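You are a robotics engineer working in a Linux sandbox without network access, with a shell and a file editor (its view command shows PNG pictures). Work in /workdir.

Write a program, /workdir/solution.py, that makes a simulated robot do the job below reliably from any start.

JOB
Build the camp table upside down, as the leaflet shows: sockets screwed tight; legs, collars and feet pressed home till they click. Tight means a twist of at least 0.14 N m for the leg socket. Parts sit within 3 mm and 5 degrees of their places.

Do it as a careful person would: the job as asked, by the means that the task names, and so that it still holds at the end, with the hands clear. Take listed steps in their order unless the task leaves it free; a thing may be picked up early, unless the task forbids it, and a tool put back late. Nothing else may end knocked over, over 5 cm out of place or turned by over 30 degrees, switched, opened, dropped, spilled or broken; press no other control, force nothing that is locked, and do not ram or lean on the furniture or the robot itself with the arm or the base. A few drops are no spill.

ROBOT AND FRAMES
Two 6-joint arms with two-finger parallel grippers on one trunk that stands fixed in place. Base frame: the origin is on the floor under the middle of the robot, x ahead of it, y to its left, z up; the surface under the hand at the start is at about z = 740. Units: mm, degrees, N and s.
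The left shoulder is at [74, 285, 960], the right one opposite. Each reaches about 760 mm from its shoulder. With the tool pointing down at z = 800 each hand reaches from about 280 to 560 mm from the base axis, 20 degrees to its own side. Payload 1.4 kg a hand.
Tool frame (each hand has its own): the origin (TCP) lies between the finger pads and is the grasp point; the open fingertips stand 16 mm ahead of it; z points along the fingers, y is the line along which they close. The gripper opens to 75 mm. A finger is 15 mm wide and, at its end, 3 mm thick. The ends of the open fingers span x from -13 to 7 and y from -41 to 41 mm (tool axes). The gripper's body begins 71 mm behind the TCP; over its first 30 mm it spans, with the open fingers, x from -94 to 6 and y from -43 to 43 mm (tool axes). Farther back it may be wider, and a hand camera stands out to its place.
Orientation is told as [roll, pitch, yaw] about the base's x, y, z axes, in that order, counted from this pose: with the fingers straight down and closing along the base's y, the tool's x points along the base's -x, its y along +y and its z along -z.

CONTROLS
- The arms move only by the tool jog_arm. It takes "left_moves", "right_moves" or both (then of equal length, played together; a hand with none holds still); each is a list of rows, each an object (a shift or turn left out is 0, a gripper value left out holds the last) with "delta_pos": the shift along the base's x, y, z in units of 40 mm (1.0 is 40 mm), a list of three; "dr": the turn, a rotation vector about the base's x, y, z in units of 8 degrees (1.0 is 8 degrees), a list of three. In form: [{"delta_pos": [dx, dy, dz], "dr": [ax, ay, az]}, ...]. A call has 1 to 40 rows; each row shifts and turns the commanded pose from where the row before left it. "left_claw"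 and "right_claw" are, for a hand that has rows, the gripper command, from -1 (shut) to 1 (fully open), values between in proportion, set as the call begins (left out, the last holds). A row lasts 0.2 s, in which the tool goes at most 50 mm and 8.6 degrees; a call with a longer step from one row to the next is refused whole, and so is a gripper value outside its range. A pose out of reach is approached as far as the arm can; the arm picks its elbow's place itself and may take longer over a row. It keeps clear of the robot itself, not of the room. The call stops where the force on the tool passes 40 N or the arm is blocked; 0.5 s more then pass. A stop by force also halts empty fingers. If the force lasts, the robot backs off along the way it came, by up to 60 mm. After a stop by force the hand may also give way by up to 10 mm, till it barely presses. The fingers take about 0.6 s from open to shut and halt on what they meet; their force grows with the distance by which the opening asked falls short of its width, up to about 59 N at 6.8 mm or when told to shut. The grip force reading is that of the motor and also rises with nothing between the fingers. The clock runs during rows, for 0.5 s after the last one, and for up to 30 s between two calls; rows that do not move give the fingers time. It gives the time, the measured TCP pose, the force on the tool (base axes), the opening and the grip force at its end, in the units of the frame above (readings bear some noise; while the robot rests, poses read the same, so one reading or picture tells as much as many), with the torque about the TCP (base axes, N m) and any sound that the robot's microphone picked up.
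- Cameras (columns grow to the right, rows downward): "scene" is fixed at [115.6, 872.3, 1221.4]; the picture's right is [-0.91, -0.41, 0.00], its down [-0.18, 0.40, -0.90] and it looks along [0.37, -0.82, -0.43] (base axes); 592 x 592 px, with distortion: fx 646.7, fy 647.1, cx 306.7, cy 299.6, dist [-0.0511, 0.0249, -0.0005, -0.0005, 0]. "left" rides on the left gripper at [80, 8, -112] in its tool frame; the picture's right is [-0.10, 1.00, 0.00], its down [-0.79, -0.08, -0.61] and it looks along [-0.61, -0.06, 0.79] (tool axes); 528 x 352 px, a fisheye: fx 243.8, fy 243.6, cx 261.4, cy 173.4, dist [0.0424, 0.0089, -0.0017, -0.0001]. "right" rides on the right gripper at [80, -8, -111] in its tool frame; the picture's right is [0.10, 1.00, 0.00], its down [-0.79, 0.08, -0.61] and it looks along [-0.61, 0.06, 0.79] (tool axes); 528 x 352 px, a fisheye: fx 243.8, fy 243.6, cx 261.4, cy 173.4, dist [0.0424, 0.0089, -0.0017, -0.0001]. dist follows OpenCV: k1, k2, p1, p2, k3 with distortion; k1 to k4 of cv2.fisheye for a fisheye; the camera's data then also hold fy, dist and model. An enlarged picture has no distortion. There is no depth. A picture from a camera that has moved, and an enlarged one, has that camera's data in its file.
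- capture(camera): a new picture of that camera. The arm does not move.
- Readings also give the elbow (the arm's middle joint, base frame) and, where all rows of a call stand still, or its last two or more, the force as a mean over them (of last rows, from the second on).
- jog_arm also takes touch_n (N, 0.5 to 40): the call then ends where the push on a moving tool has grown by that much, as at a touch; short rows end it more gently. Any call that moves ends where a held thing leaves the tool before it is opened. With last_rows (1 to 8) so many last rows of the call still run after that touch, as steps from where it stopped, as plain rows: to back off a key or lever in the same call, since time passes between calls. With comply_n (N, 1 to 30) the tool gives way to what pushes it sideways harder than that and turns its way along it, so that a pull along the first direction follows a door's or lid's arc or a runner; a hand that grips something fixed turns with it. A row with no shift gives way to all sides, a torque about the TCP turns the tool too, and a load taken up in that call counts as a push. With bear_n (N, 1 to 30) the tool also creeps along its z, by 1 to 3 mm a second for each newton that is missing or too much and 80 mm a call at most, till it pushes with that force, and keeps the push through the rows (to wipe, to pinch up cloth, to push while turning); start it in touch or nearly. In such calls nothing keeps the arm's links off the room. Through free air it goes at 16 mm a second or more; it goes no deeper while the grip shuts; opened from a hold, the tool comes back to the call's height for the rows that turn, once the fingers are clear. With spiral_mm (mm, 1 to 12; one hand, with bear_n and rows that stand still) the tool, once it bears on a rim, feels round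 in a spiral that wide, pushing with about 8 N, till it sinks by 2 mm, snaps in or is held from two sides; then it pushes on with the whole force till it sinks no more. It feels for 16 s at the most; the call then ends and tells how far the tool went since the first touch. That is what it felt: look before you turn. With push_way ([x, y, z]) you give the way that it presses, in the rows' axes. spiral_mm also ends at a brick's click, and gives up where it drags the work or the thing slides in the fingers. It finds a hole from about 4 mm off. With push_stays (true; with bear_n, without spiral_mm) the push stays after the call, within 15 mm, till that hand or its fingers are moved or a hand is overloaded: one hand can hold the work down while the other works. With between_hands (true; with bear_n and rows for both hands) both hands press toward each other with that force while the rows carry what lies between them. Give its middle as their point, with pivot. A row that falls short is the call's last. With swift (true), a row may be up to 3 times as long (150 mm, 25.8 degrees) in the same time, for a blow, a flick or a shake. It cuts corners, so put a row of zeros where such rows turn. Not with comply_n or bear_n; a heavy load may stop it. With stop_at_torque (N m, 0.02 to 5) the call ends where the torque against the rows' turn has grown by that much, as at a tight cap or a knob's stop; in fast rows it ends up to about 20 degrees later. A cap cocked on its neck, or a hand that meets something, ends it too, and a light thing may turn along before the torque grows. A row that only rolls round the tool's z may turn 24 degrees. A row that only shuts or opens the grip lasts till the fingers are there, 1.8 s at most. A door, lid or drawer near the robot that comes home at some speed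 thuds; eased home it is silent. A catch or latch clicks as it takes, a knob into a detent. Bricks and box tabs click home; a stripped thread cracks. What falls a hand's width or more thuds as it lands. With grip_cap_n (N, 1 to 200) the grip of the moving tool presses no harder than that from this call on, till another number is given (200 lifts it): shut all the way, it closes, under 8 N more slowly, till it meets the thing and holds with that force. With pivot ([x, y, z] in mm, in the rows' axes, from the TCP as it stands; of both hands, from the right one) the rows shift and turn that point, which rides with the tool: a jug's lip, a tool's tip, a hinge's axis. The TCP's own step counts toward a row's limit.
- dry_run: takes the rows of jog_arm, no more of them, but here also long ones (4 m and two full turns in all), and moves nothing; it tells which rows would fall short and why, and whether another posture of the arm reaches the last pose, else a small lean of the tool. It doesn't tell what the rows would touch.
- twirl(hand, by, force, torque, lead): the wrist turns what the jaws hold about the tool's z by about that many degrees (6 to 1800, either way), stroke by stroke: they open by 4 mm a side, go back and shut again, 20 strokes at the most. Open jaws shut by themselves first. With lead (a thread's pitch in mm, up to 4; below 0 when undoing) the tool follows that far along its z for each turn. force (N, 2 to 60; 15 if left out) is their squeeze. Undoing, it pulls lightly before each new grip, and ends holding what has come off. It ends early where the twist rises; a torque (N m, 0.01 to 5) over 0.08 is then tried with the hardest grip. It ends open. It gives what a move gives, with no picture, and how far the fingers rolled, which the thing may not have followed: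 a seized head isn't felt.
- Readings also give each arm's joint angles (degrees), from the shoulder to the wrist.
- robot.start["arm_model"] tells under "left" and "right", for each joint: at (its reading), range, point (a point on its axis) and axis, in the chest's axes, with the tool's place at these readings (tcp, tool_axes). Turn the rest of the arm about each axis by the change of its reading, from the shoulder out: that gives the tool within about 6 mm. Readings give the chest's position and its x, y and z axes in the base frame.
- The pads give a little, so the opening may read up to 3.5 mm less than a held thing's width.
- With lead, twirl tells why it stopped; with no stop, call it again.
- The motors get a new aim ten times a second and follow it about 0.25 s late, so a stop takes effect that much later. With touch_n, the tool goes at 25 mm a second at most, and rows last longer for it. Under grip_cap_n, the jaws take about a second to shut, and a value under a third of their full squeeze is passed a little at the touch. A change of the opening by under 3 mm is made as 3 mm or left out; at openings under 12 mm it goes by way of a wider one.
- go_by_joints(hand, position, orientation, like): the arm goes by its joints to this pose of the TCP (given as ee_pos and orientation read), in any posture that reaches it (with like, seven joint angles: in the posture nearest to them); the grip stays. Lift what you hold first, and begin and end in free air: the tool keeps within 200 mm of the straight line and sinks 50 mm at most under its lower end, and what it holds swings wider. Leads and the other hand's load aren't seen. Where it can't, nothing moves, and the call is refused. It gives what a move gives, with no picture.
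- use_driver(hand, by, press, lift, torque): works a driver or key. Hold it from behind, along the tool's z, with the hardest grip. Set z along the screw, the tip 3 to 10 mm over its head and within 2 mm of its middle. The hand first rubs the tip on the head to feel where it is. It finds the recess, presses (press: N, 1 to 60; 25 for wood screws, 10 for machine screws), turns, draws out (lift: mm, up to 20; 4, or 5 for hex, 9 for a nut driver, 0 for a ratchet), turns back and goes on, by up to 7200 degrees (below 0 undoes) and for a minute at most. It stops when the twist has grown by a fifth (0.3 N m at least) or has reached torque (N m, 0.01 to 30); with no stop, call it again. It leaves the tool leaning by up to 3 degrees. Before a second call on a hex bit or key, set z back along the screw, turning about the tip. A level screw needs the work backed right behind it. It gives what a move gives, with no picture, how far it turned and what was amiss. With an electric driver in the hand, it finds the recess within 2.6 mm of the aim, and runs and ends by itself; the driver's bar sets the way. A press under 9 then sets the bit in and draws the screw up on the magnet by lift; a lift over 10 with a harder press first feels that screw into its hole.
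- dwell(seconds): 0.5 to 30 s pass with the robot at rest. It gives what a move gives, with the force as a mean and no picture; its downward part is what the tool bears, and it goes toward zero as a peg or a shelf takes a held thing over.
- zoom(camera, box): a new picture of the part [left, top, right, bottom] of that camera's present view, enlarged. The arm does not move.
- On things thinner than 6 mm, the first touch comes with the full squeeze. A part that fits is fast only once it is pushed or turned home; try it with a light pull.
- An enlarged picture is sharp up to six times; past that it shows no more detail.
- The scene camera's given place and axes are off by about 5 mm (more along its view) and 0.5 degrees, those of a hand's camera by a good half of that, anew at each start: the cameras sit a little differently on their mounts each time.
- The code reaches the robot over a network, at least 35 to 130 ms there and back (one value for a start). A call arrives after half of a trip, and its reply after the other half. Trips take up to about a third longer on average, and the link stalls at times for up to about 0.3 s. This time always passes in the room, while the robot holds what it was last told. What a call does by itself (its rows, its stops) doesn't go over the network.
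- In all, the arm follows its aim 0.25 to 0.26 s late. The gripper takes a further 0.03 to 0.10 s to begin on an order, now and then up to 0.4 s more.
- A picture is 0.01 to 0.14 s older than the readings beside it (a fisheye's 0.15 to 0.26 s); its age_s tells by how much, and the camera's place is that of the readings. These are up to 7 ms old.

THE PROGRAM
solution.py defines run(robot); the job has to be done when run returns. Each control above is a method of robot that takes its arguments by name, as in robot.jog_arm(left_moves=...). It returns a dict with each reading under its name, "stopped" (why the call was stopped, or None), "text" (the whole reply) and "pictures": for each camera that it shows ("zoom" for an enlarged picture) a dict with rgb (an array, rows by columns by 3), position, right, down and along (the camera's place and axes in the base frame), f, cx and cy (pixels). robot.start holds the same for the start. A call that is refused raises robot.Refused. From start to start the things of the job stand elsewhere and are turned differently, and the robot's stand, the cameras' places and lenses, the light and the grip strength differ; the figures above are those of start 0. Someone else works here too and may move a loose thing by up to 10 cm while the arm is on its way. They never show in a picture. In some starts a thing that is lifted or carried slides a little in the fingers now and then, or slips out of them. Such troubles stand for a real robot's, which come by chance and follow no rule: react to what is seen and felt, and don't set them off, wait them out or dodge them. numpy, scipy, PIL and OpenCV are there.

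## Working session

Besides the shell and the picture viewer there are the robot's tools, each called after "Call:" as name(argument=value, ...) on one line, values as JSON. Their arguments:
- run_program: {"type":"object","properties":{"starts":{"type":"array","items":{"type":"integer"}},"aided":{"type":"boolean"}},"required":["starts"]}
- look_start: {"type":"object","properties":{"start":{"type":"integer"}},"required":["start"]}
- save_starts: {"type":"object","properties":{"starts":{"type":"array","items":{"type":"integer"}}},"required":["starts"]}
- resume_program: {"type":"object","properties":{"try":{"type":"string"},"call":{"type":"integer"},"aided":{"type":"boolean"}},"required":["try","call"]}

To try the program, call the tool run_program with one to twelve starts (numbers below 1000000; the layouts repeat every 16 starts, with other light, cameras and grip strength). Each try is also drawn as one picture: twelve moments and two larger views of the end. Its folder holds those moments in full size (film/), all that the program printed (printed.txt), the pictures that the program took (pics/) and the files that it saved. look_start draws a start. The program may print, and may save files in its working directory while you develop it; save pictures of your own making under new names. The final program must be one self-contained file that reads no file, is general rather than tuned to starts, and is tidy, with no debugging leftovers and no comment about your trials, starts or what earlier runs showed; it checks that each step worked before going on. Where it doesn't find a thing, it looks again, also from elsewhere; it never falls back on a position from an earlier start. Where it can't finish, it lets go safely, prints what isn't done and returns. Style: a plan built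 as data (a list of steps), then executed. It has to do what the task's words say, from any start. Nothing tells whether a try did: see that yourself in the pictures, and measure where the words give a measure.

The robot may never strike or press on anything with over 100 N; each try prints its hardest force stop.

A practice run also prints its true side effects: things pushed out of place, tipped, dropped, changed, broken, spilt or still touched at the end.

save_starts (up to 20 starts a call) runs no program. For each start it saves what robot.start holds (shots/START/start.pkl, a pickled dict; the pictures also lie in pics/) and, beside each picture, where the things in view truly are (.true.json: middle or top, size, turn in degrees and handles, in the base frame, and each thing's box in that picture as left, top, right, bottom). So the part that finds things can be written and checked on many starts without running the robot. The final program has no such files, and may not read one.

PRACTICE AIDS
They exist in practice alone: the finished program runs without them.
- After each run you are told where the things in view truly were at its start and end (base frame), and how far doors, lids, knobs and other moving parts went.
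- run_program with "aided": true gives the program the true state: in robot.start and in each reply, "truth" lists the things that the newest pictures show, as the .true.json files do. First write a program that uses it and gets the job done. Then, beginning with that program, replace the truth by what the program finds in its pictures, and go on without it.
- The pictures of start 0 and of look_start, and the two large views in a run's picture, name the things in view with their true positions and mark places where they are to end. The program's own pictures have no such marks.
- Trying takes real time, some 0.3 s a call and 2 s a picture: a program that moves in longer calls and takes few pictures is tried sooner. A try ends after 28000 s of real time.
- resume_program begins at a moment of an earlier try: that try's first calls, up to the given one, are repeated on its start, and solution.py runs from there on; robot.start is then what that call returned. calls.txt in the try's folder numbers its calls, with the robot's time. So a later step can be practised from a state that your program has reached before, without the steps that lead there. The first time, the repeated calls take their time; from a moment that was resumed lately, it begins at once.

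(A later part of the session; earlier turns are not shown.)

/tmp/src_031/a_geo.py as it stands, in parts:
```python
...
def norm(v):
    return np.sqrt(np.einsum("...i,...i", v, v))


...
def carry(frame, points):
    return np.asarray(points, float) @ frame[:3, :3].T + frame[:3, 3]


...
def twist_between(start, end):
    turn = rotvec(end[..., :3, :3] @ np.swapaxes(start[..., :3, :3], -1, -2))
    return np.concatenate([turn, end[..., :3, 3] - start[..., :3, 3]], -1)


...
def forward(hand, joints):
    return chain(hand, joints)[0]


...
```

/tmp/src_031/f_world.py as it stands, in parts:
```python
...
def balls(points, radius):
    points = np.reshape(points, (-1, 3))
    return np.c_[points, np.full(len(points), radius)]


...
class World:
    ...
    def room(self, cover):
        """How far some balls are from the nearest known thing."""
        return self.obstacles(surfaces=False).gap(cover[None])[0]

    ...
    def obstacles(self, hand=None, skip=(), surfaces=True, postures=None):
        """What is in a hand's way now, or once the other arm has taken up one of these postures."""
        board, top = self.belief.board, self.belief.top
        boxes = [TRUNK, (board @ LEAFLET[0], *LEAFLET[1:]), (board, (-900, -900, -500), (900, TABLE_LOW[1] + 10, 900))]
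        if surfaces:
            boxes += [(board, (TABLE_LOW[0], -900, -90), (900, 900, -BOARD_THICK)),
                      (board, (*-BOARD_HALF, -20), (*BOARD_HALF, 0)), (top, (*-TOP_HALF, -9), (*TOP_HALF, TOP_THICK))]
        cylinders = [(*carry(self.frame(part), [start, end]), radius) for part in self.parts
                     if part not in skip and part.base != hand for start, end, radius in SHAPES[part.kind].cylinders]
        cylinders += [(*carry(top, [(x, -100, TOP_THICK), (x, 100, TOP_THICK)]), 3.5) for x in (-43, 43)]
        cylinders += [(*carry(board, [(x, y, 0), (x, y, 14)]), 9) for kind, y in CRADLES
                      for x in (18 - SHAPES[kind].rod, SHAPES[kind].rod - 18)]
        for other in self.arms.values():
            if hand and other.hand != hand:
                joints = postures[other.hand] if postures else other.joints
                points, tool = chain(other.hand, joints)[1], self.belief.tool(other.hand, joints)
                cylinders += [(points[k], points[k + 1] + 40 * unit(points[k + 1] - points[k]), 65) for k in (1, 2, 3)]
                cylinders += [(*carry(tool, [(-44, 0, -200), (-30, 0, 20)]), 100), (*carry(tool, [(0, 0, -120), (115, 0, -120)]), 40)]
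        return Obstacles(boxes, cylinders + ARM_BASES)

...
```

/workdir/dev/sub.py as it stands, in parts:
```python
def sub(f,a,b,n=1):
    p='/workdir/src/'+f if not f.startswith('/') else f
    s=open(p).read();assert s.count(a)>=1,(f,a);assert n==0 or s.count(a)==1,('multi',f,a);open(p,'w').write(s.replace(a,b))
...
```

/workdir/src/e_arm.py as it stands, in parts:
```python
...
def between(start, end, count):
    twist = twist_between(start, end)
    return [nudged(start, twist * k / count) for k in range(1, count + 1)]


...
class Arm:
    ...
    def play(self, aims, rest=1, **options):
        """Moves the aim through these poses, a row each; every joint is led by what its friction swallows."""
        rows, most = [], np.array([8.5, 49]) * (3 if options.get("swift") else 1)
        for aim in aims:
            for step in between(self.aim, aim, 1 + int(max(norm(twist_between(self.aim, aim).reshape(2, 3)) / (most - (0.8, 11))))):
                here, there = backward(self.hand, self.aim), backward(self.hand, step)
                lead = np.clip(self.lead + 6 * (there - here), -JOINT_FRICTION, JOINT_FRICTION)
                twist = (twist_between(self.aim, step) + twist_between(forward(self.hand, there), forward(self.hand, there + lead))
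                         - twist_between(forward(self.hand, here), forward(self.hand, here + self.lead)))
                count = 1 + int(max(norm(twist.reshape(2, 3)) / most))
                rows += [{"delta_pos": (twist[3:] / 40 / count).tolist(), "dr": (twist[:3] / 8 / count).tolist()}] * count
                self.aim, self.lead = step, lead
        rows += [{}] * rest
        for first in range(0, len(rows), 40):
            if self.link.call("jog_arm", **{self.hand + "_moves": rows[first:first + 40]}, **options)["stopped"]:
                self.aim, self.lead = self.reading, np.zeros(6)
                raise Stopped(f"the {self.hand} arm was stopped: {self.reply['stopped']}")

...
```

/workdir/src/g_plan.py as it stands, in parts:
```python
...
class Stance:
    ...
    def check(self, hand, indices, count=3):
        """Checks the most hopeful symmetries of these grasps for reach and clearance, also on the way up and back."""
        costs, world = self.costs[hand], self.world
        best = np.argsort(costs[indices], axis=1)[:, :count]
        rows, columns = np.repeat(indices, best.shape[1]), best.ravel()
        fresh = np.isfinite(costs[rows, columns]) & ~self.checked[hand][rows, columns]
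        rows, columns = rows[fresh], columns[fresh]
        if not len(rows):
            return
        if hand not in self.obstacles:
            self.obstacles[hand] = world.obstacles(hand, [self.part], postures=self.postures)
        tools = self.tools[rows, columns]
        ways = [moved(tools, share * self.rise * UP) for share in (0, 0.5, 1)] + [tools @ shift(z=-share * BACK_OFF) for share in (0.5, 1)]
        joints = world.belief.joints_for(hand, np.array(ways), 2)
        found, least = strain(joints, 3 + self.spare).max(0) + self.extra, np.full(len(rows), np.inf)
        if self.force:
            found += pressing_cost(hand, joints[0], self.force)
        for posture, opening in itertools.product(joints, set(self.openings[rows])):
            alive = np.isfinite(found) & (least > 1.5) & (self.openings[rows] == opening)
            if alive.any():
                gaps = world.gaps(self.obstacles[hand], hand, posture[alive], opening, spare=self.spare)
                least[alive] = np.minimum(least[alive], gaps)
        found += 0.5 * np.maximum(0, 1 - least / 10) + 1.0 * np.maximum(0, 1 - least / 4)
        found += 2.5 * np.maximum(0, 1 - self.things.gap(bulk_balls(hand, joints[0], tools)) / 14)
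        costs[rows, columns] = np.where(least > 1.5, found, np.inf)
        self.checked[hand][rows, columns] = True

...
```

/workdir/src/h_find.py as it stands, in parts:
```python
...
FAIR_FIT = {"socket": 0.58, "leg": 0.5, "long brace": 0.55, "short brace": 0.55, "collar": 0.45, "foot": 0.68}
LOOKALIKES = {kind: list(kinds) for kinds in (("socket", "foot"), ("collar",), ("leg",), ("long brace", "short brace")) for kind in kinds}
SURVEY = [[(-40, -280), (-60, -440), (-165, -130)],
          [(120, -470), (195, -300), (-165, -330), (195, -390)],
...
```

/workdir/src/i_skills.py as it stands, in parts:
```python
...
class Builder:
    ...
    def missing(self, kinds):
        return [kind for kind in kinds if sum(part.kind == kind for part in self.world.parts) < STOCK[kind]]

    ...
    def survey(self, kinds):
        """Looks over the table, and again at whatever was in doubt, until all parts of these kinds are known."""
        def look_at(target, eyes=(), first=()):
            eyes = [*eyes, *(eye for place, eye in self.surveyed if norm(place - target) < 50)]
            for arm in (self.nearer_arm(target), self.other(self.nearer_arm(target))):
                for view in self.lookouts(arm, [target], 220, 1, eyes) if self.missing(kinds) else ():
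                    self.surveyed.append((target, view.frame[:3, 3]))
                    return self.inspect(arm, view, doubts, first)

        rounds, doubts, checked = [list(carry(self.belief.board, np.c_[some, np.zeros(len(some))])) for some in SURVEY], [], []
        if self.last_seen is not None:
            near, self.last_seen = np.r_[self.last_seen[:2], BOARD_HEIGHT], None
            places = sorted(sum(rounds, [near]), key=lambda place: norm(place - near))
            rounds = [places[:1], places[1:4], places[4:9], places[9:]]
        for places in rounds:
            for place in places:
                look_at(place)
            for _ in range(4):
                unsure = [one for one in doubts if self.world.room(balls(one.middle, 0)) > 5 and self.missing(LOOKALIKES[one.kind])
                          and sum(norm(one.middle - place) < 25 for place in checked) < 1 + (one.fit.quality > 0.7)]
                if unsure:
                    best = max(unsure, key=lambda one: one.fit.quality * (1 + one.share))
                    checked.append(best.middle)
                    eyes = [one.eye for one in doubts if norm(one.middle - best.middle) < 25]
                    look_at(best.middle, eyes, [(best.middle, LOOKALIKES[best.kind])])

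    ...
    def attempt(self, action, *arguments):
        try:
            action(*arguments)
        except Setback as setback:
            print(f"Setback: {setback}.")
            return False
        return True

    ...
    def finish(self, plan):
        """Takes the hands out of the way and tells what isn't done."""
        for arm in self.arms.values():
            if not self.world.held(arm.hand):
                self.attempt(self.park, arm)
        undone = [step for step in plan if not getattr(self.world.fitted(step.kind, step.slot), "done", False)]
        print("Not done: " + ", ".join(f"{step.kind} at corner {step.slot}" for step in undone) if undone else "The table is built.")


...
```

```bash
cd /workdir && cat > /tmp/e4.py <<'E'
exec(open('/workdir/dev/sub.py').read())
sub('e_arm.py','''            for step in between(self.aim, aim, 1 + int(max(norm(twist_between(self.aim, aim).reshape(2, 3)) / (most - (0.8, 11))))):
''','''            span = norm(twist_between(self.aim, aim).reshape(2, 3))
            for step in between(self.aim, aim, 1 + int(max(span / (most - (0.8, 11))))):
''')
sub('e_arm.py','''                twist = (twist_between(self.aim, step) + twist_between(forward(self.hand, there), forward(self.hand, there + lead))
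''','''                twist = (twist_between(self.aim, step)
                         + twist_between(forward(self.hand, there), forward(self.hand, there + lead))
''')
sub('f_world.py','''100), (*carry(tool, [(0, 0, -120), (115, 0, -120)]), 40)]''','''100),
                              (*carry(tool, [(0, 0, -120), (115, 0, -120)]), 40)]''')
sub('g_plan.py','''(0, 0.5, 1)] + [tools @ shift''','''(0, 0.5, 1)]
        ways += [tools @ shift''')
sub('h_find.py','''("long brace", "short brace")) for kind in kinds}''','''("long brace", "short brace"))
              for kind in kinds}''')
sub('i_skills.py','''                unsure = [one for one in doubts if self.world.room(balls(one.middle, 0)) > 5 and self.missing(LOOKALIKES[one.kind])
''','''                unsure = [one for one in doubts
                          if self.world.room(balls(one.middle, 0)) > 5 and self.missing(LOOKALIKES[one.kind])
''')
sub('i_skills.py','''        print("Not done: " + ", ".join(f"{step.kind} at corner {step.slot}" for step in undone) if undone else "The table is built.")
''','''        names = ", ".join(f"{step.kind} at corner {step.slot}" for step in undone)
        print(f"Not done: {names}." if undone else "The table is built.")
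''')
sub('i_skills.py','''        try:
            action(*arguments)
        except Setback as setback:''','''        """Tells whether an action went through; a fit that breaks down counts as a setback too."""
        try:
            action(*arguments)
        except (Setback, ValueError) as setback:''')
E
python /tmp/e4.py && python build.py && python dev/lint.py && OMP_NUM_THREADS=1 timeout 500 python dev/w2.py 031_start67 031_start59 2>&1 | tail -40; python build.py dev; rm -rf /tmp/src_032; cp -r src /tmp/src_032; rm -rf runs/027_* runs/029_*
```

```text
unused ['run']
no attr set()
unused methods ['screw', 'thread']
lines 2572 long []
== 031_start67 {'socket': 4, 'leg': 4, 'long brace': 2, 'short brace': 2, 'collar': 4, 'foot': 4}
    final collar [ 446. -207.  757.] l pt50 ga50 w22 > [570, 137, 881] t0 Fmax 15;
    final collar [ 448. -321.  757.] r pt40 ga40 w22 > [574, -123, 881] t0 Fmax 14;
    final collar [ 303. -125.  746.] l pt10 ga10 w22 > [400, 135, 881] t0 Fmax 38;
    final collar [ 449. -378.  757.] r pt10 ga10 w22 > [404, -125, 881] t0 Fmax 37;
    aside foot [ 521. -206.  762.] r pt10 ga10 w23 > [374, -215, 751] t0;
    final foot [ 374. -215.  762.] l pt40 ga40 w23 > [570, 137, 921] t0 Fmax 14;
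    final foot [ 551. -332.  762.] r pt40 ga40 w23 > [574, -123, 921] t0 Fmax 14;
    final foot [ 497. -332.  762.] r pt40 ga40 w23 > [400, 135, 921] t0 Fmax 13;
    final foot [ 399. -383.  762.] r pt20 ga20 w23 > [404, -125, 921] t0 Fmax 31;
== 031_start59 {'socket': 4, 'leg': 4, 'long brace': 2, 'short brace': 2, 'collar': 4, 'foot': 4}
    final collar [ 382. -214.  758.] l pt50 ga50 w22 > [519, 140, 882] t0 Fmax 16;
    final collar [ 407. -320.  758.] r pt30 ga30 w22 > [528, -120, 882] t0 Fmax 18;
    final collar [ 408. -377.  758.] r pt40 ga40 w22 > [349, 134, 882] t0 Fmax 14;
    final collar [ 611. -477.  747.] r pt30 ga30 w22 > [358, -125, 882] t0 Fmax 28;
    final foot [ 492. -194.  763.] r pt50 ga50 w23 > [519, 140, 922] t0 Fmax 10;
    final foot [ 481. -318.  763.] r pt30 ga30 w23 > [528, -120, 922] t0 Fmax 18;
    final foot [ 517. -367.  763.] r pt40 ga40 w23 > [349, 134, 922] t0 Fmax 14;
    final foot [ 626. -384.  752.] r pt30 ga30 w23 > [358, -125, 922] t0 Fmax 27;
```

Call:
run_program(starts=[68,69,70,71,72,73,74,75,76,77,78,79])

```text
start 68: the program ran to its end; ended at 999 s after 553 calls; force stops 0; side effects: none; picture: runs/032_start68/film.png
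truly, at the start (base frame, mm): long brace middle [535.0, 485.0, 763.0], turned 0.0 degrees; short brace middle [535.0, 369.0, 763.0], turned 0.0 degrees; long brace middle [535.0, 427.0, 763.0], turned 0.0 degrees; short brace middle [535.0, 311.0, 763.0], turned 0.0 degrees; leg socket middle [354.0, -143.0, 754.0], turned -86.0 degrees; table leg middle [650.0, -112.0, 831.0], turned -90.0 degrees; lock collar middle [468.0, -89.0, 757.0], turned -134.0 degrees; rubber foot middle [565.0, -112.0, 762.0], turned -90.0 degrees; leg socket middle [491.0, -355.0, 754.0], turned 163.0 degrees; table leg middle [650.0, -169.0, 831.0], turned -90.0 degrees; lock collar middle [539.0, -190.0, 757.0], turned -96.0 degrees; rubber foot middle [419.0, -293.0, 762.0], turned -172.0 degrees; leg socket middle [696.0, -374.0, 754.0], turned -107.0 degrees; table leg middle [650.0, -226.0, 831.0], turned -90.0 degrees; lock collar middle [526.0, -228.0, 757.0], turned 9.0 degrees; rubber foot middle [565.0, -226.0, 762.0], turned -90.0 degrees
truly, at the end (base frame, mm): long brace middle [535.0, 485.0, 763.0], turned 0.0 degrees; short brace middle [535.0, 369.0, 763.0], turned 0.0 degrees; long brace middle [535.0, 427.0, 763.0], turned 0.0 degrees; short brace middle [535.0, 311.0, 763.0], turned 0.0 degrees; leg socket middle [610.0, 214.0, 777.0], turned -4.0 degrees; table leg middle [650.0, -112.0, 831.0], turned -90.0 degrees; lock collar middle [446.0, -238.0, 757.0], turned -154.0 degrees; rubber foot middle [565.0, -112.0, 762.0], turned -90.0 degrees; leg socket middle [571.0, -43.0, 777.0], turned 180.0 degrees; table leg middle [650.0, -169.0, 831.0], turned -90.0 degrees; lock collar middle [539.0, -190.0, 757.0], turned -96.0 degrees; rubber foot middle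 [419.0, -293.0, 762.0], turned -172.0 degrees; leg socket middle [403.0, -17.0, 777.0], turned 86.0 degrees; table leg middle [650.0, -226.0, 831.0], turned -90.0 degrees; lock collar middle [526.0, -228.0, 757.0], turned 9.0 degrees; rubber foot middle [565.0, -226.0, 762.0], turned -90.0 degrees

start 69: the program ran to its end; ended at 1802 s after 884 calls; force stops 0; side effects: ct socket on the floor; picture: runs/032_start69/film.png
truly, at the start (base frame, mm): long brace middle [435.0, 585.0, 763.0], turned 0.0 degrees; short brace middle [435.0, 469.0, 763.0], turned 0.0 degrees; long brace middle [435.0, 527.0, 763.0], turned 0.0 degrees; short brace middle [435.0, 411.0, 763.0], turned 0.0 degrees; leg socket middle [282.0, 217.0, 765.0], turned 103.0 degrees; table leg middle [550.0, -12.0, 831.0], turned -90.0 degrees; lock collar middle [390.0, -12.0, 757.0], turned -90.0 degrees; rubber foot middle [484.0, -15.0, 762.0], turned 33.0 degrees; leg socket middle [476.0, -275.0, 754.0], turned -92.0 degrees; table leg middle [550.0, -69.0, 831.0], turned -90.0 degrees; lock collar middle [290.0, 145.0, 757.0], turned -35.0 degrees; rubber foot middle [381.0, -206.0, 762.0], turned -41.0 degrees; leg socket middle [631.0, -115.0, 754.0], turned 8.0 degrees; table leg middle [550.0, -126.0, 831.0], turned -90.0 degrees; lock collar middle [513.0, -123.0, 757.0], turned 151.0 degrees; rubber foot middle [411.0, -141.0, 762.0], turned 29.0 degrees
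truly, at the end (base frame, mm): long brace middle [435.0, 585.0, 763.0], turned 0.0 degrees; short brace middle [435.0, 469.0, 763.0], turned 0.0 degrees; long brace middle [435.0, 527.0, 763.0], turned 0.0 degrees; short brace middle [435.0, 411.0, 763.0], turned 0.0 degrees; leg socket middle [413.0, 70.0, 14.0], turned 32.0 degrees; table leg middle [550.0, -12.0, 831.0], turned -90.0 degrees; lock collar middle [390.0, -12.0, 757.0], turned -90.0 degrees; rubber foot middle [484.0, -15.0, 762.0], turned 33.0 degrees; leg socket middle [323.0, 108.0, 777.0], turned -117.0 degrees; table leg middle [550.0, -69.0, 831.0], turned -90.0 degrees; lock collar middle [346.0, -149.0, 757.0], turned -66.0 degrees; rubber foot middle [381.0, -206.0, 762.0], turned -41.0 degrees; leg socket middle [536.0, 333.0, 777.0], turned 154.0 degrees; table leg middle [550.0, -126.0, 831.0], turned -90.0 degrees; lock collar middle [513.0, -123.0, 757.0], turned 151.0 degrees; rubber foot middle [411.0, -141.0, 762.0], turned 29.0 degrees

start 70: the program ran to its end; ended at 2320 s after 1441 calls; force stops 0; side effects: none; picture: runs/032_start70/film.png
truly, at the start (base frame, mm): long brace middle [485.0, 435.0, 763.0], turned 0.0 degrees; short brace middle [485.0, 319.0, 763.0], turned 0.0 degrees; long brace middle [485.0, 377.0, 763.0], turned 0.0 degrees; short brace middle [485.0, 261.0, 763.0], turned 0.0 degrees; leg socket middle [482.0, -231.0, 765.0], turned 0.0 degrees; table leg middle [600.0, -162.0, 831.0], turned -90.0 degrees; lock collar middle [440.0, -148.0, 757.0], turned -150.0 degrees; rubber foot middle [486.0, -138.0, 762.0], turned 106.0 degrees; leg socket middle [540.0, -240.0, 765.0], turned -3.0 degrees; table leg middle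 [600.0, -219.0, 831.0], turned -90.0 degrees; lock collar middle [309.0, -235.0, 746.0], turned 7.0 degrees; rubber foot middle [307.0, 5.0, 751.0], turned -64.0 degrees; leg socket middle [301.0, -132.0, 754.0], turned 113.0 degrees; table leg middle [600.0, -276.0, 831.0], turned -90.0 degrees; lock collar middle [440.0, -276.0, 757.0], turned -90.0 degrees; rubber foot middle [513.0, -330.0, 762.0], turned 145.0 degrees
truly, at the end (base frame, mm): long brace middle [392.0, 87.0, 865.0], turned -109.0 degrees; short brace middle [515.0, 182.0, 875.0], turned -19.0 degrees; long brace middle [553.0, 31.0, 865.0], turned -109.0 degrees; short brace middle [429.0, -64.0, 875.0], turned -19.0 degrees; leg socket middle [349.0, -36.0, 777.0], turned -176.0 degrees; table leg middle [595.0, 154.0, 855.0], turned 10.0 degrees; lock collar middle [510.0, -92.0, 887.0], turned -146.0 degrees; rubber foot middle [510.0, -92.0, 931.0], turned 111.0 degrees; leg socket middle [510.0, -92.0, 777.0], turned 166.0 degrees; table leg middle [510.0, -92.0, 855.0], turned -70.0 degrees; lock collar middle [434.0, 210.0, 887.0], turned 89.0 degrees; rubber foot middle [434.0, 210.0, 931.0], turned -25.0 degrees; leg socket middle [595.0, 154.0, 777.0], turned 179.0 degrees; table leg middle [434.0, 210.0, 855.0], turned -30.0 degrees; lock collar middle [595.0, 154.0, 887.0], turned -4.0 degrees; rubber foot middle [349.0, -36.0, 931.0], turned -177.0 degrees

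start 71: the program ran to its end; ended at 2083 s after 1342 calls; force stops 0; side effects: none; picture: runs/032_start71/film.png
truly, at the start (base frame, mm): long brace middle [535.0, 335.0, 763.0], turned 0.0 degrees; short brace middle [535.0, 219.0, 763.0], turned 0.0 degrees; long brace middle [535.0, 277.0, 763.0], turned 0.0 degrees; short brace middle [535.0, 161.0, 763.0], turned 0.0 degrees; leg socket middle [565.0, -507.0, 754.0], turned 122.0 degrees; table leg middle [650.0, -262.0, 831.0], turned -90.0 degrees; lock collar middle [492.0, -247.0, 757.0], turned 143.0 degrees; rubber foot middle [542.0, -251.0, 762.0], turned -130.0 degrees; leg socket middle [341.0, -123.0, 760.0], turned -165.0 degrees; table leg middle [650.0, -319.0, 831.0], turned -90.0 degrees; lock collar middle [378.0, -238.0, 757.0], turned -111.0 degrees; rubber foot middle [617.0, -314.0, 762.0], turned 3.0 degrees; leg socket middle [356.0, -310.0, 754.0], turned 74.0 degrees; table leg middle [650.0, -376.0, 831.0], turned -90.0 degrees; lock collar middle [486.0, -398.0, 757.0], turned -3.0 degrees; rubber foot middle [565.0, -376.0, 762.0], turned -90.0 degrees
truly, at the end (base frame, mm): long brace middle [574.0, -48.0, 865.0], turned -94.0 degrees; short brace middle [500.0, 88.0, 875.0], turned -4.0 degrees; long brace middle [406.0, -35.0, 865.0], turned -94.0 degrees; short brace middle [480.0, -171.0, 875.0], turned -4.0 degrees; leg socket middle [415.0, 94.0, 777.0], turned 137.0 degrees; table leg middle [585.0, 81.0, 855.0], turned -55.0 degrees; lock collar middle [585.0, 81.0, 887.0], turned -174.0 degrees; rubber foot middle [585.0, 81.0, 931.0], turned -101.0 degrees; leg socket middle [585.0, 81.0, 777.0], turned -140.0 degrees; table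 leg middle [565.0, -178.0, 855.0], turned -64.0 degrees; lock collar middle [565.0, -178.0, 887.0], turned -98.0 degrees; rubber foot middle [565.0, -178.0, 931.0], turned 16.0 degrees; leg socket middle [396.0, -165.0, 777.0], turned -58.0 degrees; table leg middle [415.0, 94.0, 855.0], turned -65.0 degrees; lock collar middle [396.0, -165.0, 887.0], turned 18.0 degrees; rubber foot middle [415.0, 94.0, 931.0], turned -36.0 degrees

start 72: the program ran to its end; ended at 2405 s after 1447 calls; force stops 0; side effects: none; picture: runs/032_start72/film.png
truly, at the start (base frame, mm): long brace middle [485.0, 435.0, 763.0], turned 0.0 degrees; short brace middle [485.0, 319.0, 763.0], turned 0.0 degrees; long brace middle [485.0, 377.0, 763.0], turned 0.0 degrees; short brace middle [485.0, 261.0, 763.0], turned 0.0 degrees; leg socket middle [286.0, -136.0, 753.0], turned -149.0 degrees; table leg middle [600.0, -162.0, 831.0], turned -90.0 degrees; lock collar middle [449.0, -148.0, 757.0], turned 145.0 degrees; rubber foot middle [515.0, -162.0, 762.0], turned -90.0 degrees; leg socket middle [394.0, -226.0, 765.0], turned -158.0 degrees; table leg middle [600.0, -219.0, 831.0], turned -90.0 degrees; lock collar middle [450.0, -392.0, 746.0], turned 10.0 degrees; rubber foot middle [661.0, -243.0, 751.0], turned -117.0 degrees; leg socket middle [512.0, -427.0, 754.0], turned -163.0 degrees; table leg middle [600.0, -276.0, 831.0], turned -90.0 degrees; lock collar middle [508.0, -294.0, 757.0], turned 55.0 degrees; rubber foot middle [552.0, -276.0, 762.0], turned 32.0 degrees
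truly, at the end (base frame, mm): long brace middle [353.0, 96.0, 865.0], turned -107.0 degrees; short brace middle [472.0, 195.0, 875.0], turned -17.0 degrees; long brace middle [515.0, 45.0, 865.0], turned -107.0 degrees; short brace middle [395.0, -54.0, 875.0], turned -17.0 degrees; leg socket middle [554.0, 169.0, 777.0], turned 38.0 degrees; table leg middle [554.0, 169.0, 855.0], turned 12.0 degrees; lock collar middle [476.0, -79.0, 887.0], turned 155.0 degrees; rubber foot middle [391.0, 219.0, 931.0], turned -83.0 degrees; leg socket middle [476.0, -79.0, 777.0], turned 144.0 degrees; table leg middle [476.0, -79.0, 855.0], turned -67.0 degrees; lock collar middle [314.0, -29.0, 887.0], turned 56.0 degrees; rubber foot middle [554.0, 169.0, 931.0], turned -95.0 degrees; leg socket middle [391.0, 219.0, 777.0], turned -69.0 degrees; table leg middle [391.0, 219.0, 855.0], turned -28.0 degrees; lock collar middle [554.0, 169.0, 887.0], turned 124.0 degrees; rubber foot middle [476.0, -79.0, 931.0], turned 73.0 degrees

start 73: the program ran to its end; ended at 2227 s after 1409 calls; force stops 0; side effects: none; picture: runs/032_start73/film.png
truly, at the start (base frame, mm): long brace middle [385.0, 485.0, 763.0], turned 0.0 degrees; short brace middle [385.0, 369.0, 763.0], turned 0.0 degrees; long brace middle [385.0, 427.0, 763.0], turned 0.0 degrees; short brace middle [385.0, 311.0, 763.0], turned 0.0 degrees; leg socket middle [201.0, -325.0, 754.0], turned -130.0 degrees; table leg middle [500.0, -112.0, 831.0], turned -90.0 degrees; lock collar middle [317.0, -98.0, 757.0], turned -118.0 degrees; rubber foot middle [380.0, -88.0, 762.0], turned -29.0 degrees; leg socket middle [351.0, -356.0, 754.0], turned 123.0 degrees; table leg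 middle [500.0, -169.0, 831.0], turned -90.0 degrees; lock collar middle [461.0, -291.0, 757.0], turned -146.0 degrees; rubber foot middle [555.0, -293.0, 751.0], turned -60.0 degrees; leg socket middle [236.0, -94.0, 765.0], turned 44.0 degrees; table leg middle [500.0, -226.0, 831.0], turned -90.0 degrees; lock collar middle [340.0, -226.0, 757.0], turned -90.0 degrees; rubber foot middle [453.0, -241.0, 762.0], turned 176.0 degrees
truly, at the end (base frame, mm): long brace middle [321.0, 110.0, 865.0], turned -98.0 degrees; short brace middle [424.0, 226.0, 875.0], turned -8.0 degrees; long brace middle [490.0, 86.0, 865.0], turned -98.0 degrees; short brace middle [388.0, -31.0, 875.0], turned -8.0 degrees; leg socket middle [304.0, -19.0, 777.0], turned -63.0 degrees; table leg middle [508.0, 215.0, 855.0], turned -58.0 degrees; lock collar middle [508.0, 215.0, 887.0], turned -94.0 degrees; rubber foot middle [508.0, 215.0, 931.0], turned 25.0 degrees; leg socket middle [340.0, 238.0, 777.0], turned -126.0 degrees; table leg middle [472.0, -43.0, 855.0], turned -77.0 degrees; lock collar middle [304.0, -19.0, 887.0], turned -104.0 degrees; rubber foot middle [472.0, -43.0, 931.0], turned -28.0 degrees; leg socket middle [508.0, 215.0, 777.0], turned -128.0 degrees; table leg middle [340.0, 238.0, 855.0], turned -108.0 degrees; lock collar middle [472.0, -43.0, 887.0], turned -80.0 degrees; rubber foot middle [340.0, 238.0, 931.0], turned -164.0 degrees

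start 74: the program ran to its end; ended at 2070 s after 1328 calls; force stops 0; side effects: none; picture: runs/032_start74/film.png
truly, at the start (base frame, mm): long brace middle [485.0, 435.0, 763.0], turned 0.0 degrees; short brace middle [485.0, 319.0, 763.0], turned 0.0 degrees; long brace middle [485.0, 377.0, 763.0], turned 0.0 degrees; short brace middle [485.0, 261.0, 763.0], turned 0.0 degrees; leg socket middle [346.0, -293.0, 765.0], turned 178.0 degrees; table leg middle [600.0, -162.0, 831.0], turned -90.0 degrees; lock collar middle [426.0, -139.0, 757.0], turned -164.0 degrees; rubber foot middle [542.0, -144.0, 762.0], turned -115.0 degrees; leg socket middle [347.0, -347.0, 765.0], turned -178.0 degrees; table leg middle [600.0, -219.0, 831.0], turned -90.0 degrees; lock collar middle [571.0, -417.0, 746.0], turned -12.0 degrees; rubber foot middle [420.0, -233.0, 762.0], turned -5.0 degrees; leg socket middle [431.0, -419.0, 754.0], turned 156.0 degrees; table leg middle [600.0, -276.0, 831.0], turned -90.0 degrees; lock collar middle [440.0, -276.0, 757.0], turned -90.0 degrees; rubber foot middle [515.0, -276.0, 762.0], turned -90.0 degrees
truly, at the end (base frame, mm): long brace middle [394.0, 69.0, 865.0], turned -103.0 degrees; short brace middle [505.0, 177.0, 875.0], turned -13.0 degrees; long brace middle [559.0, 31.0, 865.0], turned -103.0 degrees; short brace middle [447.0, -78.0, 875.0], turned -13.0 degrees; leg socket middle [588.0, 158.0, 777.0], turned 175.0 degrees; table leg middle [588.0, 158.0, 855.0], turned -21.0 degrees; lock collar middle [588.0, 158.0, 887.0], turned -141.0 degrees; rubber foot middle [588.0, 158.0, 931.0], turned -108.0 degrees; leg socket middle [365.0, -58.0, 777.0], turned -168.0 degrees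; table leg middle [531.0, -96.0, 855.0], turned -73.0 degrees; lock collar middle [365.0, -58.0, 887.0], turned 46.0 degrees; rubber foot middle [530.0, -96.0, 931.0], turned 3.0 degrees; leg socket middle [422.0, 195.0, 777.0], turned -125.0 degrees; table leg middle [422.0, 195.0, 855.0], turned -44.0 degrees; lock collar middle [531.0, -96.0, 887.0], turned -74.0 degrees; rubber foot middle [365.0, -58.0, 931.0], turned -42.0 degrees

start 75: the program ran to its end; ended at 2223 s after 1331 calls; force stops 0; side effects: none; picture: runs/032_start75/film.png
truly, at the start (base frame, mm): long brace middle [435.0, 385.0, 763.0], turned 0.0 degrees; short brace middle [435.0, 269.0, 763.0], turned 0.0 degrees; long brace middle [435.0, 327.0, 763.0], turned 0.0 degrees; short brace middle [435.0, 211.0, 763.0], turned 0.0 degrees; leg socket middle [237.0, -100.0, 760.0], turned 167.0 degrees; table leg middle [550.0, -212.0, 831.0], turned -90.0 degrees; lock collar middle [371.0, -220.0, 757.0], turned -92.0 degrees; rubber foot middle [481.0, -204.0, 762.0], turned -90.0 degrees; leg socket middle [615.0, -301.0, 754.0], turned -50.0 degrees; table leg middle [550.0, -269.0, 831.0], turned -90.0 degrees; lock collar middle [588.0, -489.0, 746.0], turned 20.0 degrees; rubber foot middle [608.0, -398.0, 751.0], turned -3.0 degrees; leg socket middle [298.0, -294.0, 765.0], turned -44.0 degrees; table leg middle [550.0, -326.0, 831.0], turned -90.0 degrees; lock collar middle [390.0, -326.0, 757.0], turned -90.0 degrees; rubber foot middle [465.0, -326.0, 762.0], turned -90.0 degrees
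truly, at the end (base frame, mm): long brace middle [343.0, 29.0, 865.0], turned -105.0 degrees; short brace middle [458.0, 134.0, 875.0], turned -15.0 degrees; long brace middle [508.0, -14.0, 865.0], turned -105.0 degrees; short brace middle [392.0, -119.0, 875.0], turned -15.0 degrees; leg socket middle [540.0, 112.0, 777.0], turned -145.0 degrees; table leg middle [540.0, 112.0, 855.0], turned -54.0 degrees; lock collar middle [540.0, 112.0, 887.0], turned -87.0 degrees; rubber foot middle [540.0, 112.0, 931.0], turned -85.0 degrees; leg socket middle [376.0, 155.0, 777.0], turned -180.0 degrees; table leg middle [474.0, -140.0, 855.0], turned -64.0 degrees; lock collar middle [310.0, -97.0, 887.0], turned 76.0 degrees; rubber foot middle [310.0, -97.0, 931.0], turned 45.0 degrees; leg socket middle [310.0, -97.0, 777.0], turned 97.0 degrees; table leg middle [310.0, -97.0, 855.0], turned -64.0 degrees; lock collar middle [474.0, -140.0, 887.0], turned -63.0 degrees; rubber foot middle [474.0, -140.0, 931.0], turned -64.0 degrees

start 76: the program ran to its end; ended at 954 s after 491 calls; force stops 0; side effects: none; picture: runs/032_start76/film.png
truly, at the start (base frame, mm): long brace middle [535.0, 335.0, 763.0], turned 0.0 degrees; short brace middle [535.0, 219.0, 763.0], turned 0.0 degrees; long brace middle [535.0, 277.0, 763.0], turned 0.0 degrees; short brace middle [535.0, 161.0, 763.0], turned 0.0 degrees; leg socket middle [721.0, -338.0, 754.0], turned 21.0 degrees; table leg middle [650.0, -262.0, 831.0], turned -90.0 degrees; lock collar middle [476.0, -241.0, 757.0], turned 168.0 degrees; rubber foot middle [564.0, -250.0, 762.0], turned 127.0 degrees; leg socket middle [585.0, -493.0, 754.0], turned -167.0 degrees; table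 leg middle [650.0, -319.0, 831.0], turned -90.0 degrees; lock collar middle [390.0, -202.0, 757.0], turned -46.0 degrees; rubber foot middle [359.0, -105.0, 751.0], turned -65.0 degrees; leg socket middle [513.0, -325.0, 765.0], turned -158.0 degrees; table leg middle [650.0, -376.0, 831.0], turned -90.0 degrees; lock collar middle [521.0, -371.0, 757.0], turned 156.0 degrees; rubber foot middle [565.0, -376.0, 762.0], turned -90.0 degrees
truly, at the end (base frame, mm): long brace middle [535.0, 335.0, 763.0], turned 0.0 degrees; short brace middle [535.0, 219.0, 763.0], turned 0.0 degrees; long brace middle [535.0, 277.0, 763.0], turned 0.0 degrees; short brace middle [535.0, 161.0, 763.0], turned 0.0 degrees; leg socket middle [721.0, -338.0, 754.0], turned 21.0 degrees; table leg middle [650.0, -262.0, 831.0], turned -90.0 degrees; lock collar middle [399.0, -284.0, 757.0], turned 105.0 degrees; rubber foot middle [564.0, -250.0, 762.0], turned 127.0 degrees; leg socket middle [492.0, 113.0, 777.0], turned 159.0 degrees; table leg middle [650.0, -319.0, 831.0], turned -90.0 degrees; lock collar middle [468.0, -281.0, 757.0], turned -56.0 degrees; rubber foot middle [359.0, -105.0, 751.0], turned -65.0 degrees; leg socket middle [585.0, -184.0, 777.0], turned -70.0 degrees; table leg middle [650.0, -376.0, 831.0], turned -90.0 degrees; lock collar middle [521.0, -371.0, 757.0], turned 156.0 degrees; rubber foot middle [565.0, -376.0, 762.0], turned -90.0 degrees

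start 77: the program ran to its end; ended at 2454 s after 1458 calls; force stops 0; side effects: none; picture: runs/032_start77/film.png
truly, at the start (base frame, mm): long brace middle [385.0, 385.0, 763.0], turned 0.0 degrees; short brace middle [385.0, 269.0, 763.0], turned 0.0 degrees; long brace middle [385.0, 327.0, 763.0], turned 0.0 degrees; short brace middle [385.0, 211.0, 763.0], turned 0.0 degrees; leg socket middle [462.0, -431.0, 761.0], turned -86.0 degrees; table leg middle [500.0, -212.0, 831.0], turned -90.0 degrees; lock collar middle [328.0, -209.0, 757.0], turned 15.0 degrees; rubber foot middle [460.0, -196.0, 762.0], turned 59.0 degrees; leg socket middle [238.0, -444.0, 754.0], turned -111.0 degrees; table leg middle [500.0, -269.0, 831.0], turned -90.0 degrees; lock collar middle [615.0, -370.0, 746.0], turned -60.0 degrees; rubber foot middle [269.0, -375.0, 762.0], turned -147.0 degrees; leg socket middle [339.0, -437.0, 759.0], turned -45.0 degrees; table leg middle [500.0, -326.0, 831.0], turned -90.0 degrees; lock collar middle [340.0, -326.0, 757.0], turned -90.0 degrees; rubber foot middle [381.0, -336.0, 762.0], turned 31.0 degrees
truly, at the end (base frame, mm): long brace middle [317.0, 35.0, 865.0], turned -99.0 degrees; short brace middle [422.0, 150.0, 875.0], turned -9.0 degrees; long brace middle [484.0, 7.0, 865.0], turned -99.0 degrees; short brace middle [379.0, -108.0, 875.0], turned -9.0 degrees; leg socket middle [463.0, -121.0, 777.0], turned 64.0 degrees; table leg middle [506.0, 135.0, 855.0], turned -101.0 degrees; lock collar middle [506.0, 135.0, 887.0], turned 46.0 degrees; rubber foot middle [506.0, 135.0, 931.0], turned 85.0 degrees; leg socket middle [338.0, 163.0, 777.0], turned -151.0 degrees; table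 leg middle [463.0, -121.0, 855.0], turned -70.0 degrees; lock collar middle [295.0, -93.0, 887.0], turned -11.0 degrees; rubber foot middle [338.0, 163.0, 931.0], turned -4.0 degrees; leg socket middle [295.0, -93.0, 777.0], turned 124.0 degrees; table leg middle [338.0, 163.0, 855.0], turned -30.0 degrees; lock collar middle [338.0, 163.0, 887.0], turned -82.0 degrees; rubber foot middle [295.0, -93.0, 931.0], turned 78.0 degrees

start 78: the program ran to its end; ended at 2047 s after 1268 calls; force stops 0; side effects: none; picture: runs/032_start78/film.png
truly, at the start (base frame, mm): long brace middle [385.0, 435.0, 763.0], turned 0.0 degrees; short brace middle [385.0, 319.0, 763.0], turned 0.0 degrees; long brace middle [385.0, 377.0, 763.0], turned 0.0 degrees; short brace middle [385.0, 261.0, 763.0], turned 0.0 degrees; leg socket middle [203.0, -374.0, 754.0], turned 159.0 degrees; table leg middle [500.0, -162.0, 831.0], turned -90.0 degrees; lock collar middle [318.0, -152.0, 757.0], turned 95.0 degrees; rubber foot middle [373.0, -148.0, 762.0], turned 90.0 degrees; leg socket middle [305.0, -396.0, 754.0], turned -99.0 degrees; table leg middle [500.0, -219.0, 831.0], turned -90.0 degrees; lock collar middle [218.0, 9.0, 751.0], turned -59.0 degrees; rubber foot middle [349.0, -211.0, 762.0], turned -178.0 degrees; leg socket middle [447.0, -181.0, 765.0], turned 46.0 degrees; table leg middle [500.0, -276.0, 831.0], turned -90.0 degrees; lock collar middle [454.0, -283.0, 757.0], turned 49.0 degrees; rubber foot middle [444.0, -330.0, 762.0], turned 98.0 degrees
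truly, at the end (base frame, mm): long brace middle [325.0, 93.0, 865.0], turned -103.0 degrees; short brace middle [436.0, 200.0, 875.0], turned -13.0 degrees; long brace middle [491.0, 56.0, 865.0], turned -103.0 degrees; short brace middle [379.0, -53.0, 875.0], turned -13.0 degrees; leg socket middle [296.0, -34.0, 777.0], turned 33.0 degrees; table leg middle [519.0, 182.0, 855.0], turned -93.0 degrees; lock collar middle [519.0, 182.0, 887.0], turned 122.0 degrees; rubber foot middle [519.0, 182.0, 931.0], turned 95.0 degrees; leg socket middle [353.0, 220.0, 777.0], turned -59.0 degrees; table leg middle [462.0, -72.0, 855.0], turned -73.0 degrees; lock collar middle [462.0, -72.0, 887.0], turned 118.0 degrees; rubber foot middle [462.0, -72.0, 931.0], turned -163.0 degrees; leg socket middle [519.0, 182.0, 777.0], turned -135.0 degrees; table leg middle [353.0, 220.0, 855.0], turned -92.0 degrees; lock collar middle [296.0, -34.0, 887.0], turned 76.0 degrees; rubber foot middle [296.0, -34.0, 931.0], turned 154.0 degrees

start 79: the program ran to its end; ended at 1963 s after 1199 calls; force stops 0; side effects: none; picture: runs/032_start79/film.png
truly, at the start (base frame, mm): long brace middle [435.0, 435.0, 763.0], turned 0.0 degrees; short brace middle [435.0, 319.0, 763.0], turned 0.0 degrees; long brace middle [435.0, 377.0, 763.0], turned 0.0 degrees; short brace middle [435.0, 261.0, 763.0], turned 0.0 degrees; leg socket middle [512.0, -441.0, 754.0], turned -89.0 degrees; table leg middle [550.0, -162.0, 831.0], turned -90.0 degrees; lock collar middle [390.0, -162.0, 757.0], turned -90.0 degrees; rubber foot middle [483.0, -154.0, 762.0], turned -60.0 degrees; leg socket middle [302.0, -171.0, 765.0], turned 109.0 degrees; table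 leg middle [550.0, -219.0, 831.0], turned -90.0 degrees; lock collar middle [278.0, -401.0, 746.0], turned 144.0 degrees; rubber foot middle [379.0, -341.0, 762.0], turned 78.0 degrees; leg socket middle [294.0, -239.0, 765.0], turned -29.0 degrees; table leg middle [550.0, -276.0, 831.0], turned -90.0 degrees; lock collar middle [484.0, -288.0, 757.0], turned 38.0 degrees; rubber foot middle [434.0, -266.0, 762.0], turned -131.0 degrees
truly, at the end (base frame, mm): long brace middle [351.0, 89.0, 865.0], turned 68.0 degrees; short brace middle [477.0, 179.0, 875.0], turned -22.0 degrees; long brace middle [509.0, 27.0, 865.0], turned -112.0 degrees; short brace middle [381.0, -63.0, 875.0], turned -22.0 degrees; leg socket middle [399.0, 211.0, 777.0], turned -111.0 degrees; table leg middle [556.0, 148.0, 855.0], turned -11.0 degrees; lock collar middle [556.0, 148.0, 887.0], turned -54.0 degrees; rubber foot middle [556.0, 148.0, 931.0], turned -32.0 degrees; leg socket middle [556.0, 148.0, 777.0], turned -144.0 degrees; table leg middle [460.0, -94.0, 855.0], turned -72.0 degrees; lock collar middle [302.0, -31.0, 887.0], turned -139.0 degrees; rubber foot middle [399.0, 211.0, 931.0], turned 104.0 degrees; leg socket middle [460.0, -94.0, 777.0], turned -153.0 degrees; table leg middle [399.0, 211.0, 855.0], turned -21.0 degrees; lock collar middle [460.0, -94.0, 887.0], turned 52.0 degrees; rubber foot middle [460.0, -94.0, 931.0], turned -114.0 degrees
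```

```bash
cd /workdir; grep -E "FAILED|CRASH|CAPPED|END|Not done|built" runs/032_start*/out.txt | sed -e 's/runs.032_//' -e 's/.out.txt//' -e 's/  */ /g' | cut -c1-170
```

```text
start68:[217 384] FAILED _perform2 socket/1 a pose is out of the left arm's reach
start68:[489 879] FAILED _perform2 socket/3 no socket can be reached
start68:[505 907] FAILED _perform2 socket/1 a pose is out of the left arm's reach
start68:[516 927] FAILED _perform2 socket/3 no socket can be reached
start68:[541 967] FAILED _perform2 socket/3 no socket can be reached
start68:[549 987] FAILED _perform2 socket/3 no socket can be reached
start68:Not done: socket at corner 3, leg at corner 1, leg at corner 0, leg at corner 3, leg at corner 2, long brace at corner 0, long brace at corner 2, short brace at c
start68:[553 999] END pics 158 cpu 136
start69:[108 227] FAILED _perform2 socket/1 a socket isn't where it should be
start69:[531 1013] FAILED _perform2 socket/3 a pose is out of the right arm's reach
start69:[726 1426] FAILED _perform2 socket/3 no socket can be found
start69:[807 1621] FAILED _perform2 socket/3 no socket can be found
start69:[881 1791] FAILED _perform2 socket/3 no socket can be found
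start69:Not done: socket at corner 3, leg at corner 1, leg at corner 0, leg at corner 3, leg at corner 2, long brace at corner 0, long brace at corner 2, short brace at c
start69:[884 1802] END pics 376 cpu 521
start70:[1247 2029] FAILED _perform2 foot/1 the foot didn't go on
start70:[1382 2222] FAILED _perform2 foot/1 a foot isn't where it should be
start70:The table is built.
start70:[1441 2320] END pics 331 cpu 302
start71:[773 1302] FAILED _perform2 long brace/0 a pose is out of the left arm's reach
start71:[1078 1736] FAILED _perform2 collar/3 a collar isn't where it should be
start71:The table is built.
start71:[1342 2083] END pics 302 cpu 254
start72:[338 630] FAILED _perform2 socket/0 something is in the right hand's way
start72:[356 657] FAILED _perform2 socket/2 a socket isn't where it should be
start72:[1261 2115] FAILED _perform2 foot/1 the foot didn't go on
start72:The table is built.
start72:[1447 2405] END pics 345 cpu 307
start73:[583 1096] FAILED _perform2 socket/3 the left fingers didn't close on the part as they should
start73:[1264 2028] FAILED _perform2 foot/0 the foot didn't go on
start73:The table is built.
start73:[1409 2227] END pics 332 cpu 307
start74:The table is built.
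start74:[1328 2070] END pics 311 cpu 266
start75:[896 1609] FAILED _perform2 long brace/2 the long brace is stuck on the legs
start75:The table is built.
start75:[1331 2223] END pics 309 cpu 324
start76:[105 196] FAILED _perform2 socket/1 a socket isn't where it should be
start76:[475 915] FAILED _perform2 socket/1 no socket can be reached
start76:[482 934] FAILED _perform2 socket/1 no socket can be reached
start76:[488 945] FAILED _perform2 socket/1 no socket can be reached
start76:Not done: socket at corner 1, leg at corner 1, leg at corner 0, leg at corner 3, leg at corner 2, long brace at corner 0, long brace at corner 2, short brace at c
start76:[491 954] END pics 154 cpu 149
start77:[234 446] FAILED _perform2 socket/0 a socket isn't where it should be
start77:[612 1196] FAILED _perform2 socket/0 the right fingers didn't close on the part as they should
start77:[1413 2389] FAILED _perform2 foot/2 a foot isn't where it should be
start77:The table is built.
start77:[1458 2454] END pics 429 cpu 498
start78:[1004 1689] FAILED _perform2 collar/0 the collar didn't click
start78:The table is built.
start78:[1268 2047] END pics 292 cpu 290
start79:The table is built.
start79:[1199 1963] END pics 285 cpu 264
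```

```bash
cd /workdir && W=210 dev/o 032_start68 55 555 | grep -v -e "fit stud" -e " sd " -e "tighten" -e identify -e "fit socket" -e "lower" -e "seek" | head -120
```

```text
[67 107] fetch_early [socket/1 socket/0 socket/2 socket/3 leg/1 leg/0]
[67 107] make_room [<collar board None>]
[67 107] shift_aside <collar board None> M(right ga30+ w22 [-4.7 0. 20.3] S[ 451.9 -245.4 751.7]t0)
[67 107] grasp <collar board None> M(right ga30+ w22 [-4.7 0. 20.3] S[ 451.9 -245.4 751.7]t0)
[70 120] remeasure right <collar board None>
[71 120] refit collar [479. -97.4 757.5] tilt 0.6 q0.93 v1.0 moved [ 0.3 -0.5 -0.2 -0.8 0.6 0.1]
[75 126] place right <collar right None> S[ 451.9 -245.4 751.7]t0
[78 128] fit collar [ 446.4 -245.8 807.6] tilt 0.6 q0.69 n70 moved [ 0.1 -0.4 0. 0.3 0.2 -0.2]
[83 135] CHECKPOINT cp00 pics 53 cpu 66
[83 135] perform socket/1
[83 135] screw socket/1
[83 135] deliver socket/1
[83 135] route socket [ 362.9 -149.1 754.2] [M(right ga90+ w30 [-9.5 0. 5.6] S[ 443.1 -129.5 767.4]t96) M(left ga40- w24 [ 6.1 0. 40.6] S[640.8 215.2 757.1]t0)] 1s
[83 135] shift_aside <socket board None> M(right ga90+ w30 [-9.5 0. 5.6] S[ 443.1 -129.5 767.4]t96)
[83 135] grasp <socket board None> M(right ga90+ w30 [-9.5 0. 5.6] S[ 443.1 -129.5 767.4]t96)
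[86 142] remeasure right <socket board None>
[91 148] place right <socket right None> S[ 443.1 -129.5 767.4]t96
[102 163] route socket [ 428.6 -115.5 764.8] [M(left ga40- w24 [ 6.1 0. 40.6] S[640.7 214.8 756.8]t0)] 0s
[102 163] grasp <socket board None> M(left ga40- w24 [ 6.1 0. 40.6] S[640.7 214.8 756.8]t0)
[106 175] remeasure left <socket board None>
[111 181] place left <socket left None> S[640.7 214.8 756.8]t0
[119 192] gauge left <socket left None> [<stud top 1>]
[135 212] bring_in_reach left <socket left 1>
[135 212] drag [-55. -0. -0.]
[141 221] confirm right <socket top 1>
[142 221] remeasure right <socket top 1>
[217 384] SETBACK a pose is out of the left arm's reach
[217 384] FAILED _perform2 socket/1 a pose is out of the left arm's reach
[217 384] recover
[217 384] free_hand left
[225 396] CHECKPOINT cp01 pics 80 cpu 82
[225 396] perform socket/0
[225 396] screw socket/0
[225 396] deliver socket/0
[225 396] route socket [ 751.8 -268.6 753.9] [] 0s
[225 396] route socket [ 493.7 -366.7 753.9] [M(right ga100- w30 [9.4 0. 7.7] S[ 440.5 -195.3 767.1]t96) M(right ga60+ w24 [-8.2 0. 39.1] S[613.1 -53.7 756.8]t0)] 1s
[225 396] shift_aside <socket board None> M(right ga100- w30 [9.4 0. 7.7] S[ 440.5 -195.3 767.1]t96)
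[225 396] grasp <socket board None> M(right ga100- w30 [9.4 0. 7.7] S[ 440.5 -195.3 767.1]t96)
[229 407] remeasure right <socket board None>
[235 414] place right <socket right None> S[ 440.5 -195.3 767.1]t96
[243 424] route socket [ 426.3 -181.3 764.9] [M(right ga60+ w24 [-8.2 0. 39.1] S[613.2 -53.6 756.8]t0)] 0s
[243 424] grasp <socket board None> M(right ga60+ w24 [-8.2 0. 39.1] S[613.2 -53.6 756.8]t0)
[246 431] remeasure right <socket board None>
[252 438] place right <socket right None> S[613.2 -53.6 756.8]t0
[259 449] gauge right <socket right None> [<stud top 0>]
[271 462] bring_in_reach right <socket right 0>
[274 466] confirm left <socket top 0>
[275 466] remeasure left <socket top 0>
[362 642] CHECKPOINT cp02 pics 108 cpu 95
[362 642] perform socket/2
[362 642] screw socket/2
[362 642] deliver socket/2
[362 642] route socket [ 751.6 -267.2 753.4] [] 0s
[362 642] route socket [ 700.1 -392.9 753.4] [M(right ga90+ w40 [ 0. 13. 20.] S[ 442. -101.8 766.6]t96) M(right ga50- w24 [ 7.3 0. 34.7] S[436.1 -47.7 756.3]t0)] 1s
[362 642] shift_aside <socket board None> M(right ga90+ w40 [ 0. 13. 20.] S[ 442. -101.8 766.6]t96)
[362 642] grasp <socket board None> M(right ga90+ w40 [ 0. 13. 20.] S[ 442. -101.8 766.6]t96)
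[366 653] remeasure right <socket board None>
[376 664] place right <socket right None> S[ 442. -101.8 766.6]t96
[387 679] route socket [ 427.8 -116. 764.3] [M(right ga50- w24 [ 7.3 0. 34.7] S[435.9 -48.1 756.2]t0)] 0s
[387 679] grasp <socket board None> M(right ga50- w24 [ 7.3 0. 34.7] S[435.9 -48.1 756.2]t0)
[390 685] remeasure right <socket board None>
[395 691] place right <socket right None> S[435.9 -48.1 756.2]t0
[399 700] gauge right <socket right None> [<stud top 2>]
[415 718] bring_in_reach right <socket right 2>
[418 722] confirm left <socket top 2>
[419 722] remeasure left <socket top 2>
[484 868] CHECKPOINT cp03 pics 133 cpu 113
[484 868] perform socket/3
[484 868] screw socket/3
[484 868] deliver socket/3
[484 868] route socket [ 751.4 -267.4 753.2] [] 0s
[484 868] make_room [<socket board None>]
[484 868] confirm right <socket board None>
[488 879] remeasure right <socket board None>
[489 879] SETBACK no socket can be reached
[489 879] FAILED _perform2 socket/3 no socket can be reached
[489 879] recover
[492 887] CHECKPOINT cp04 pics 137 cpu 118
[492 887] perform socket/1
[492 887] screw socket/1
[492 887] confirm left <socket top 1>
[493 887] remeasure left <socket top 1>
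[505 907] SETBACK a pose is out of the left arm's reach
[505 907] FAILED _perform2 socket/1 a pose is out of the left arm's reach
[505 907] recover
[505 907] free_hand left
[511 916] CHECKPOINT cp05 pics 142 cpu 121
[511 916] perform socket/3
[511 916] screw socket/3
[511 916] deliver socket/3
[511 916] route socket [ 753.1 -263.4 753.3] [] 0s
[511 916] make_room [<socket board None>]
[511 916] confirm right <socket board None>
[515 927] remeasure right <socket board None>
[516 927] SETBACK no socket can be reached
[516 927] FAILED _perform2 socket/3 no socket can be reached
[516 927] recover
[519 936] CHECKPOINT cp06 pics 146 cpu 126
[519 936] perform socket/1
[519 936] screw socket/1
[519 936] confirm left <socket top 1>
[520 936] remeasure left <socket top 1>
[539 967] CHECKPOINT cp07 pics 151 cpu 128
[539 967] perform socket/3
[539 967] screw socket/3
[539 967] deliver socket/3
[539 967] route socket [ 753.3 -262.6 753.3] [] 0s
[539 967] make_room [<socket board None>]
[539 967] confirm right <socket board None>
[540 967] remeasure right <socket board None>
[541 967] SETBACK no socket can be reached
[541 967] FAILED _perform2 socket/3 no socket can be reached
[541 967] recover
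[544 976] CHECKPOINT cp08 pics 154 cpu 131
[544 976] perform socket/3
[544 976] screw socket/3
[544 976] deliver socket/3
[544 976] route socket [ 753.8 -261.1 753.3] [] 0s
[544 976] make_room [<socket board None>]
[544 976] confirm right <socket board None>
```

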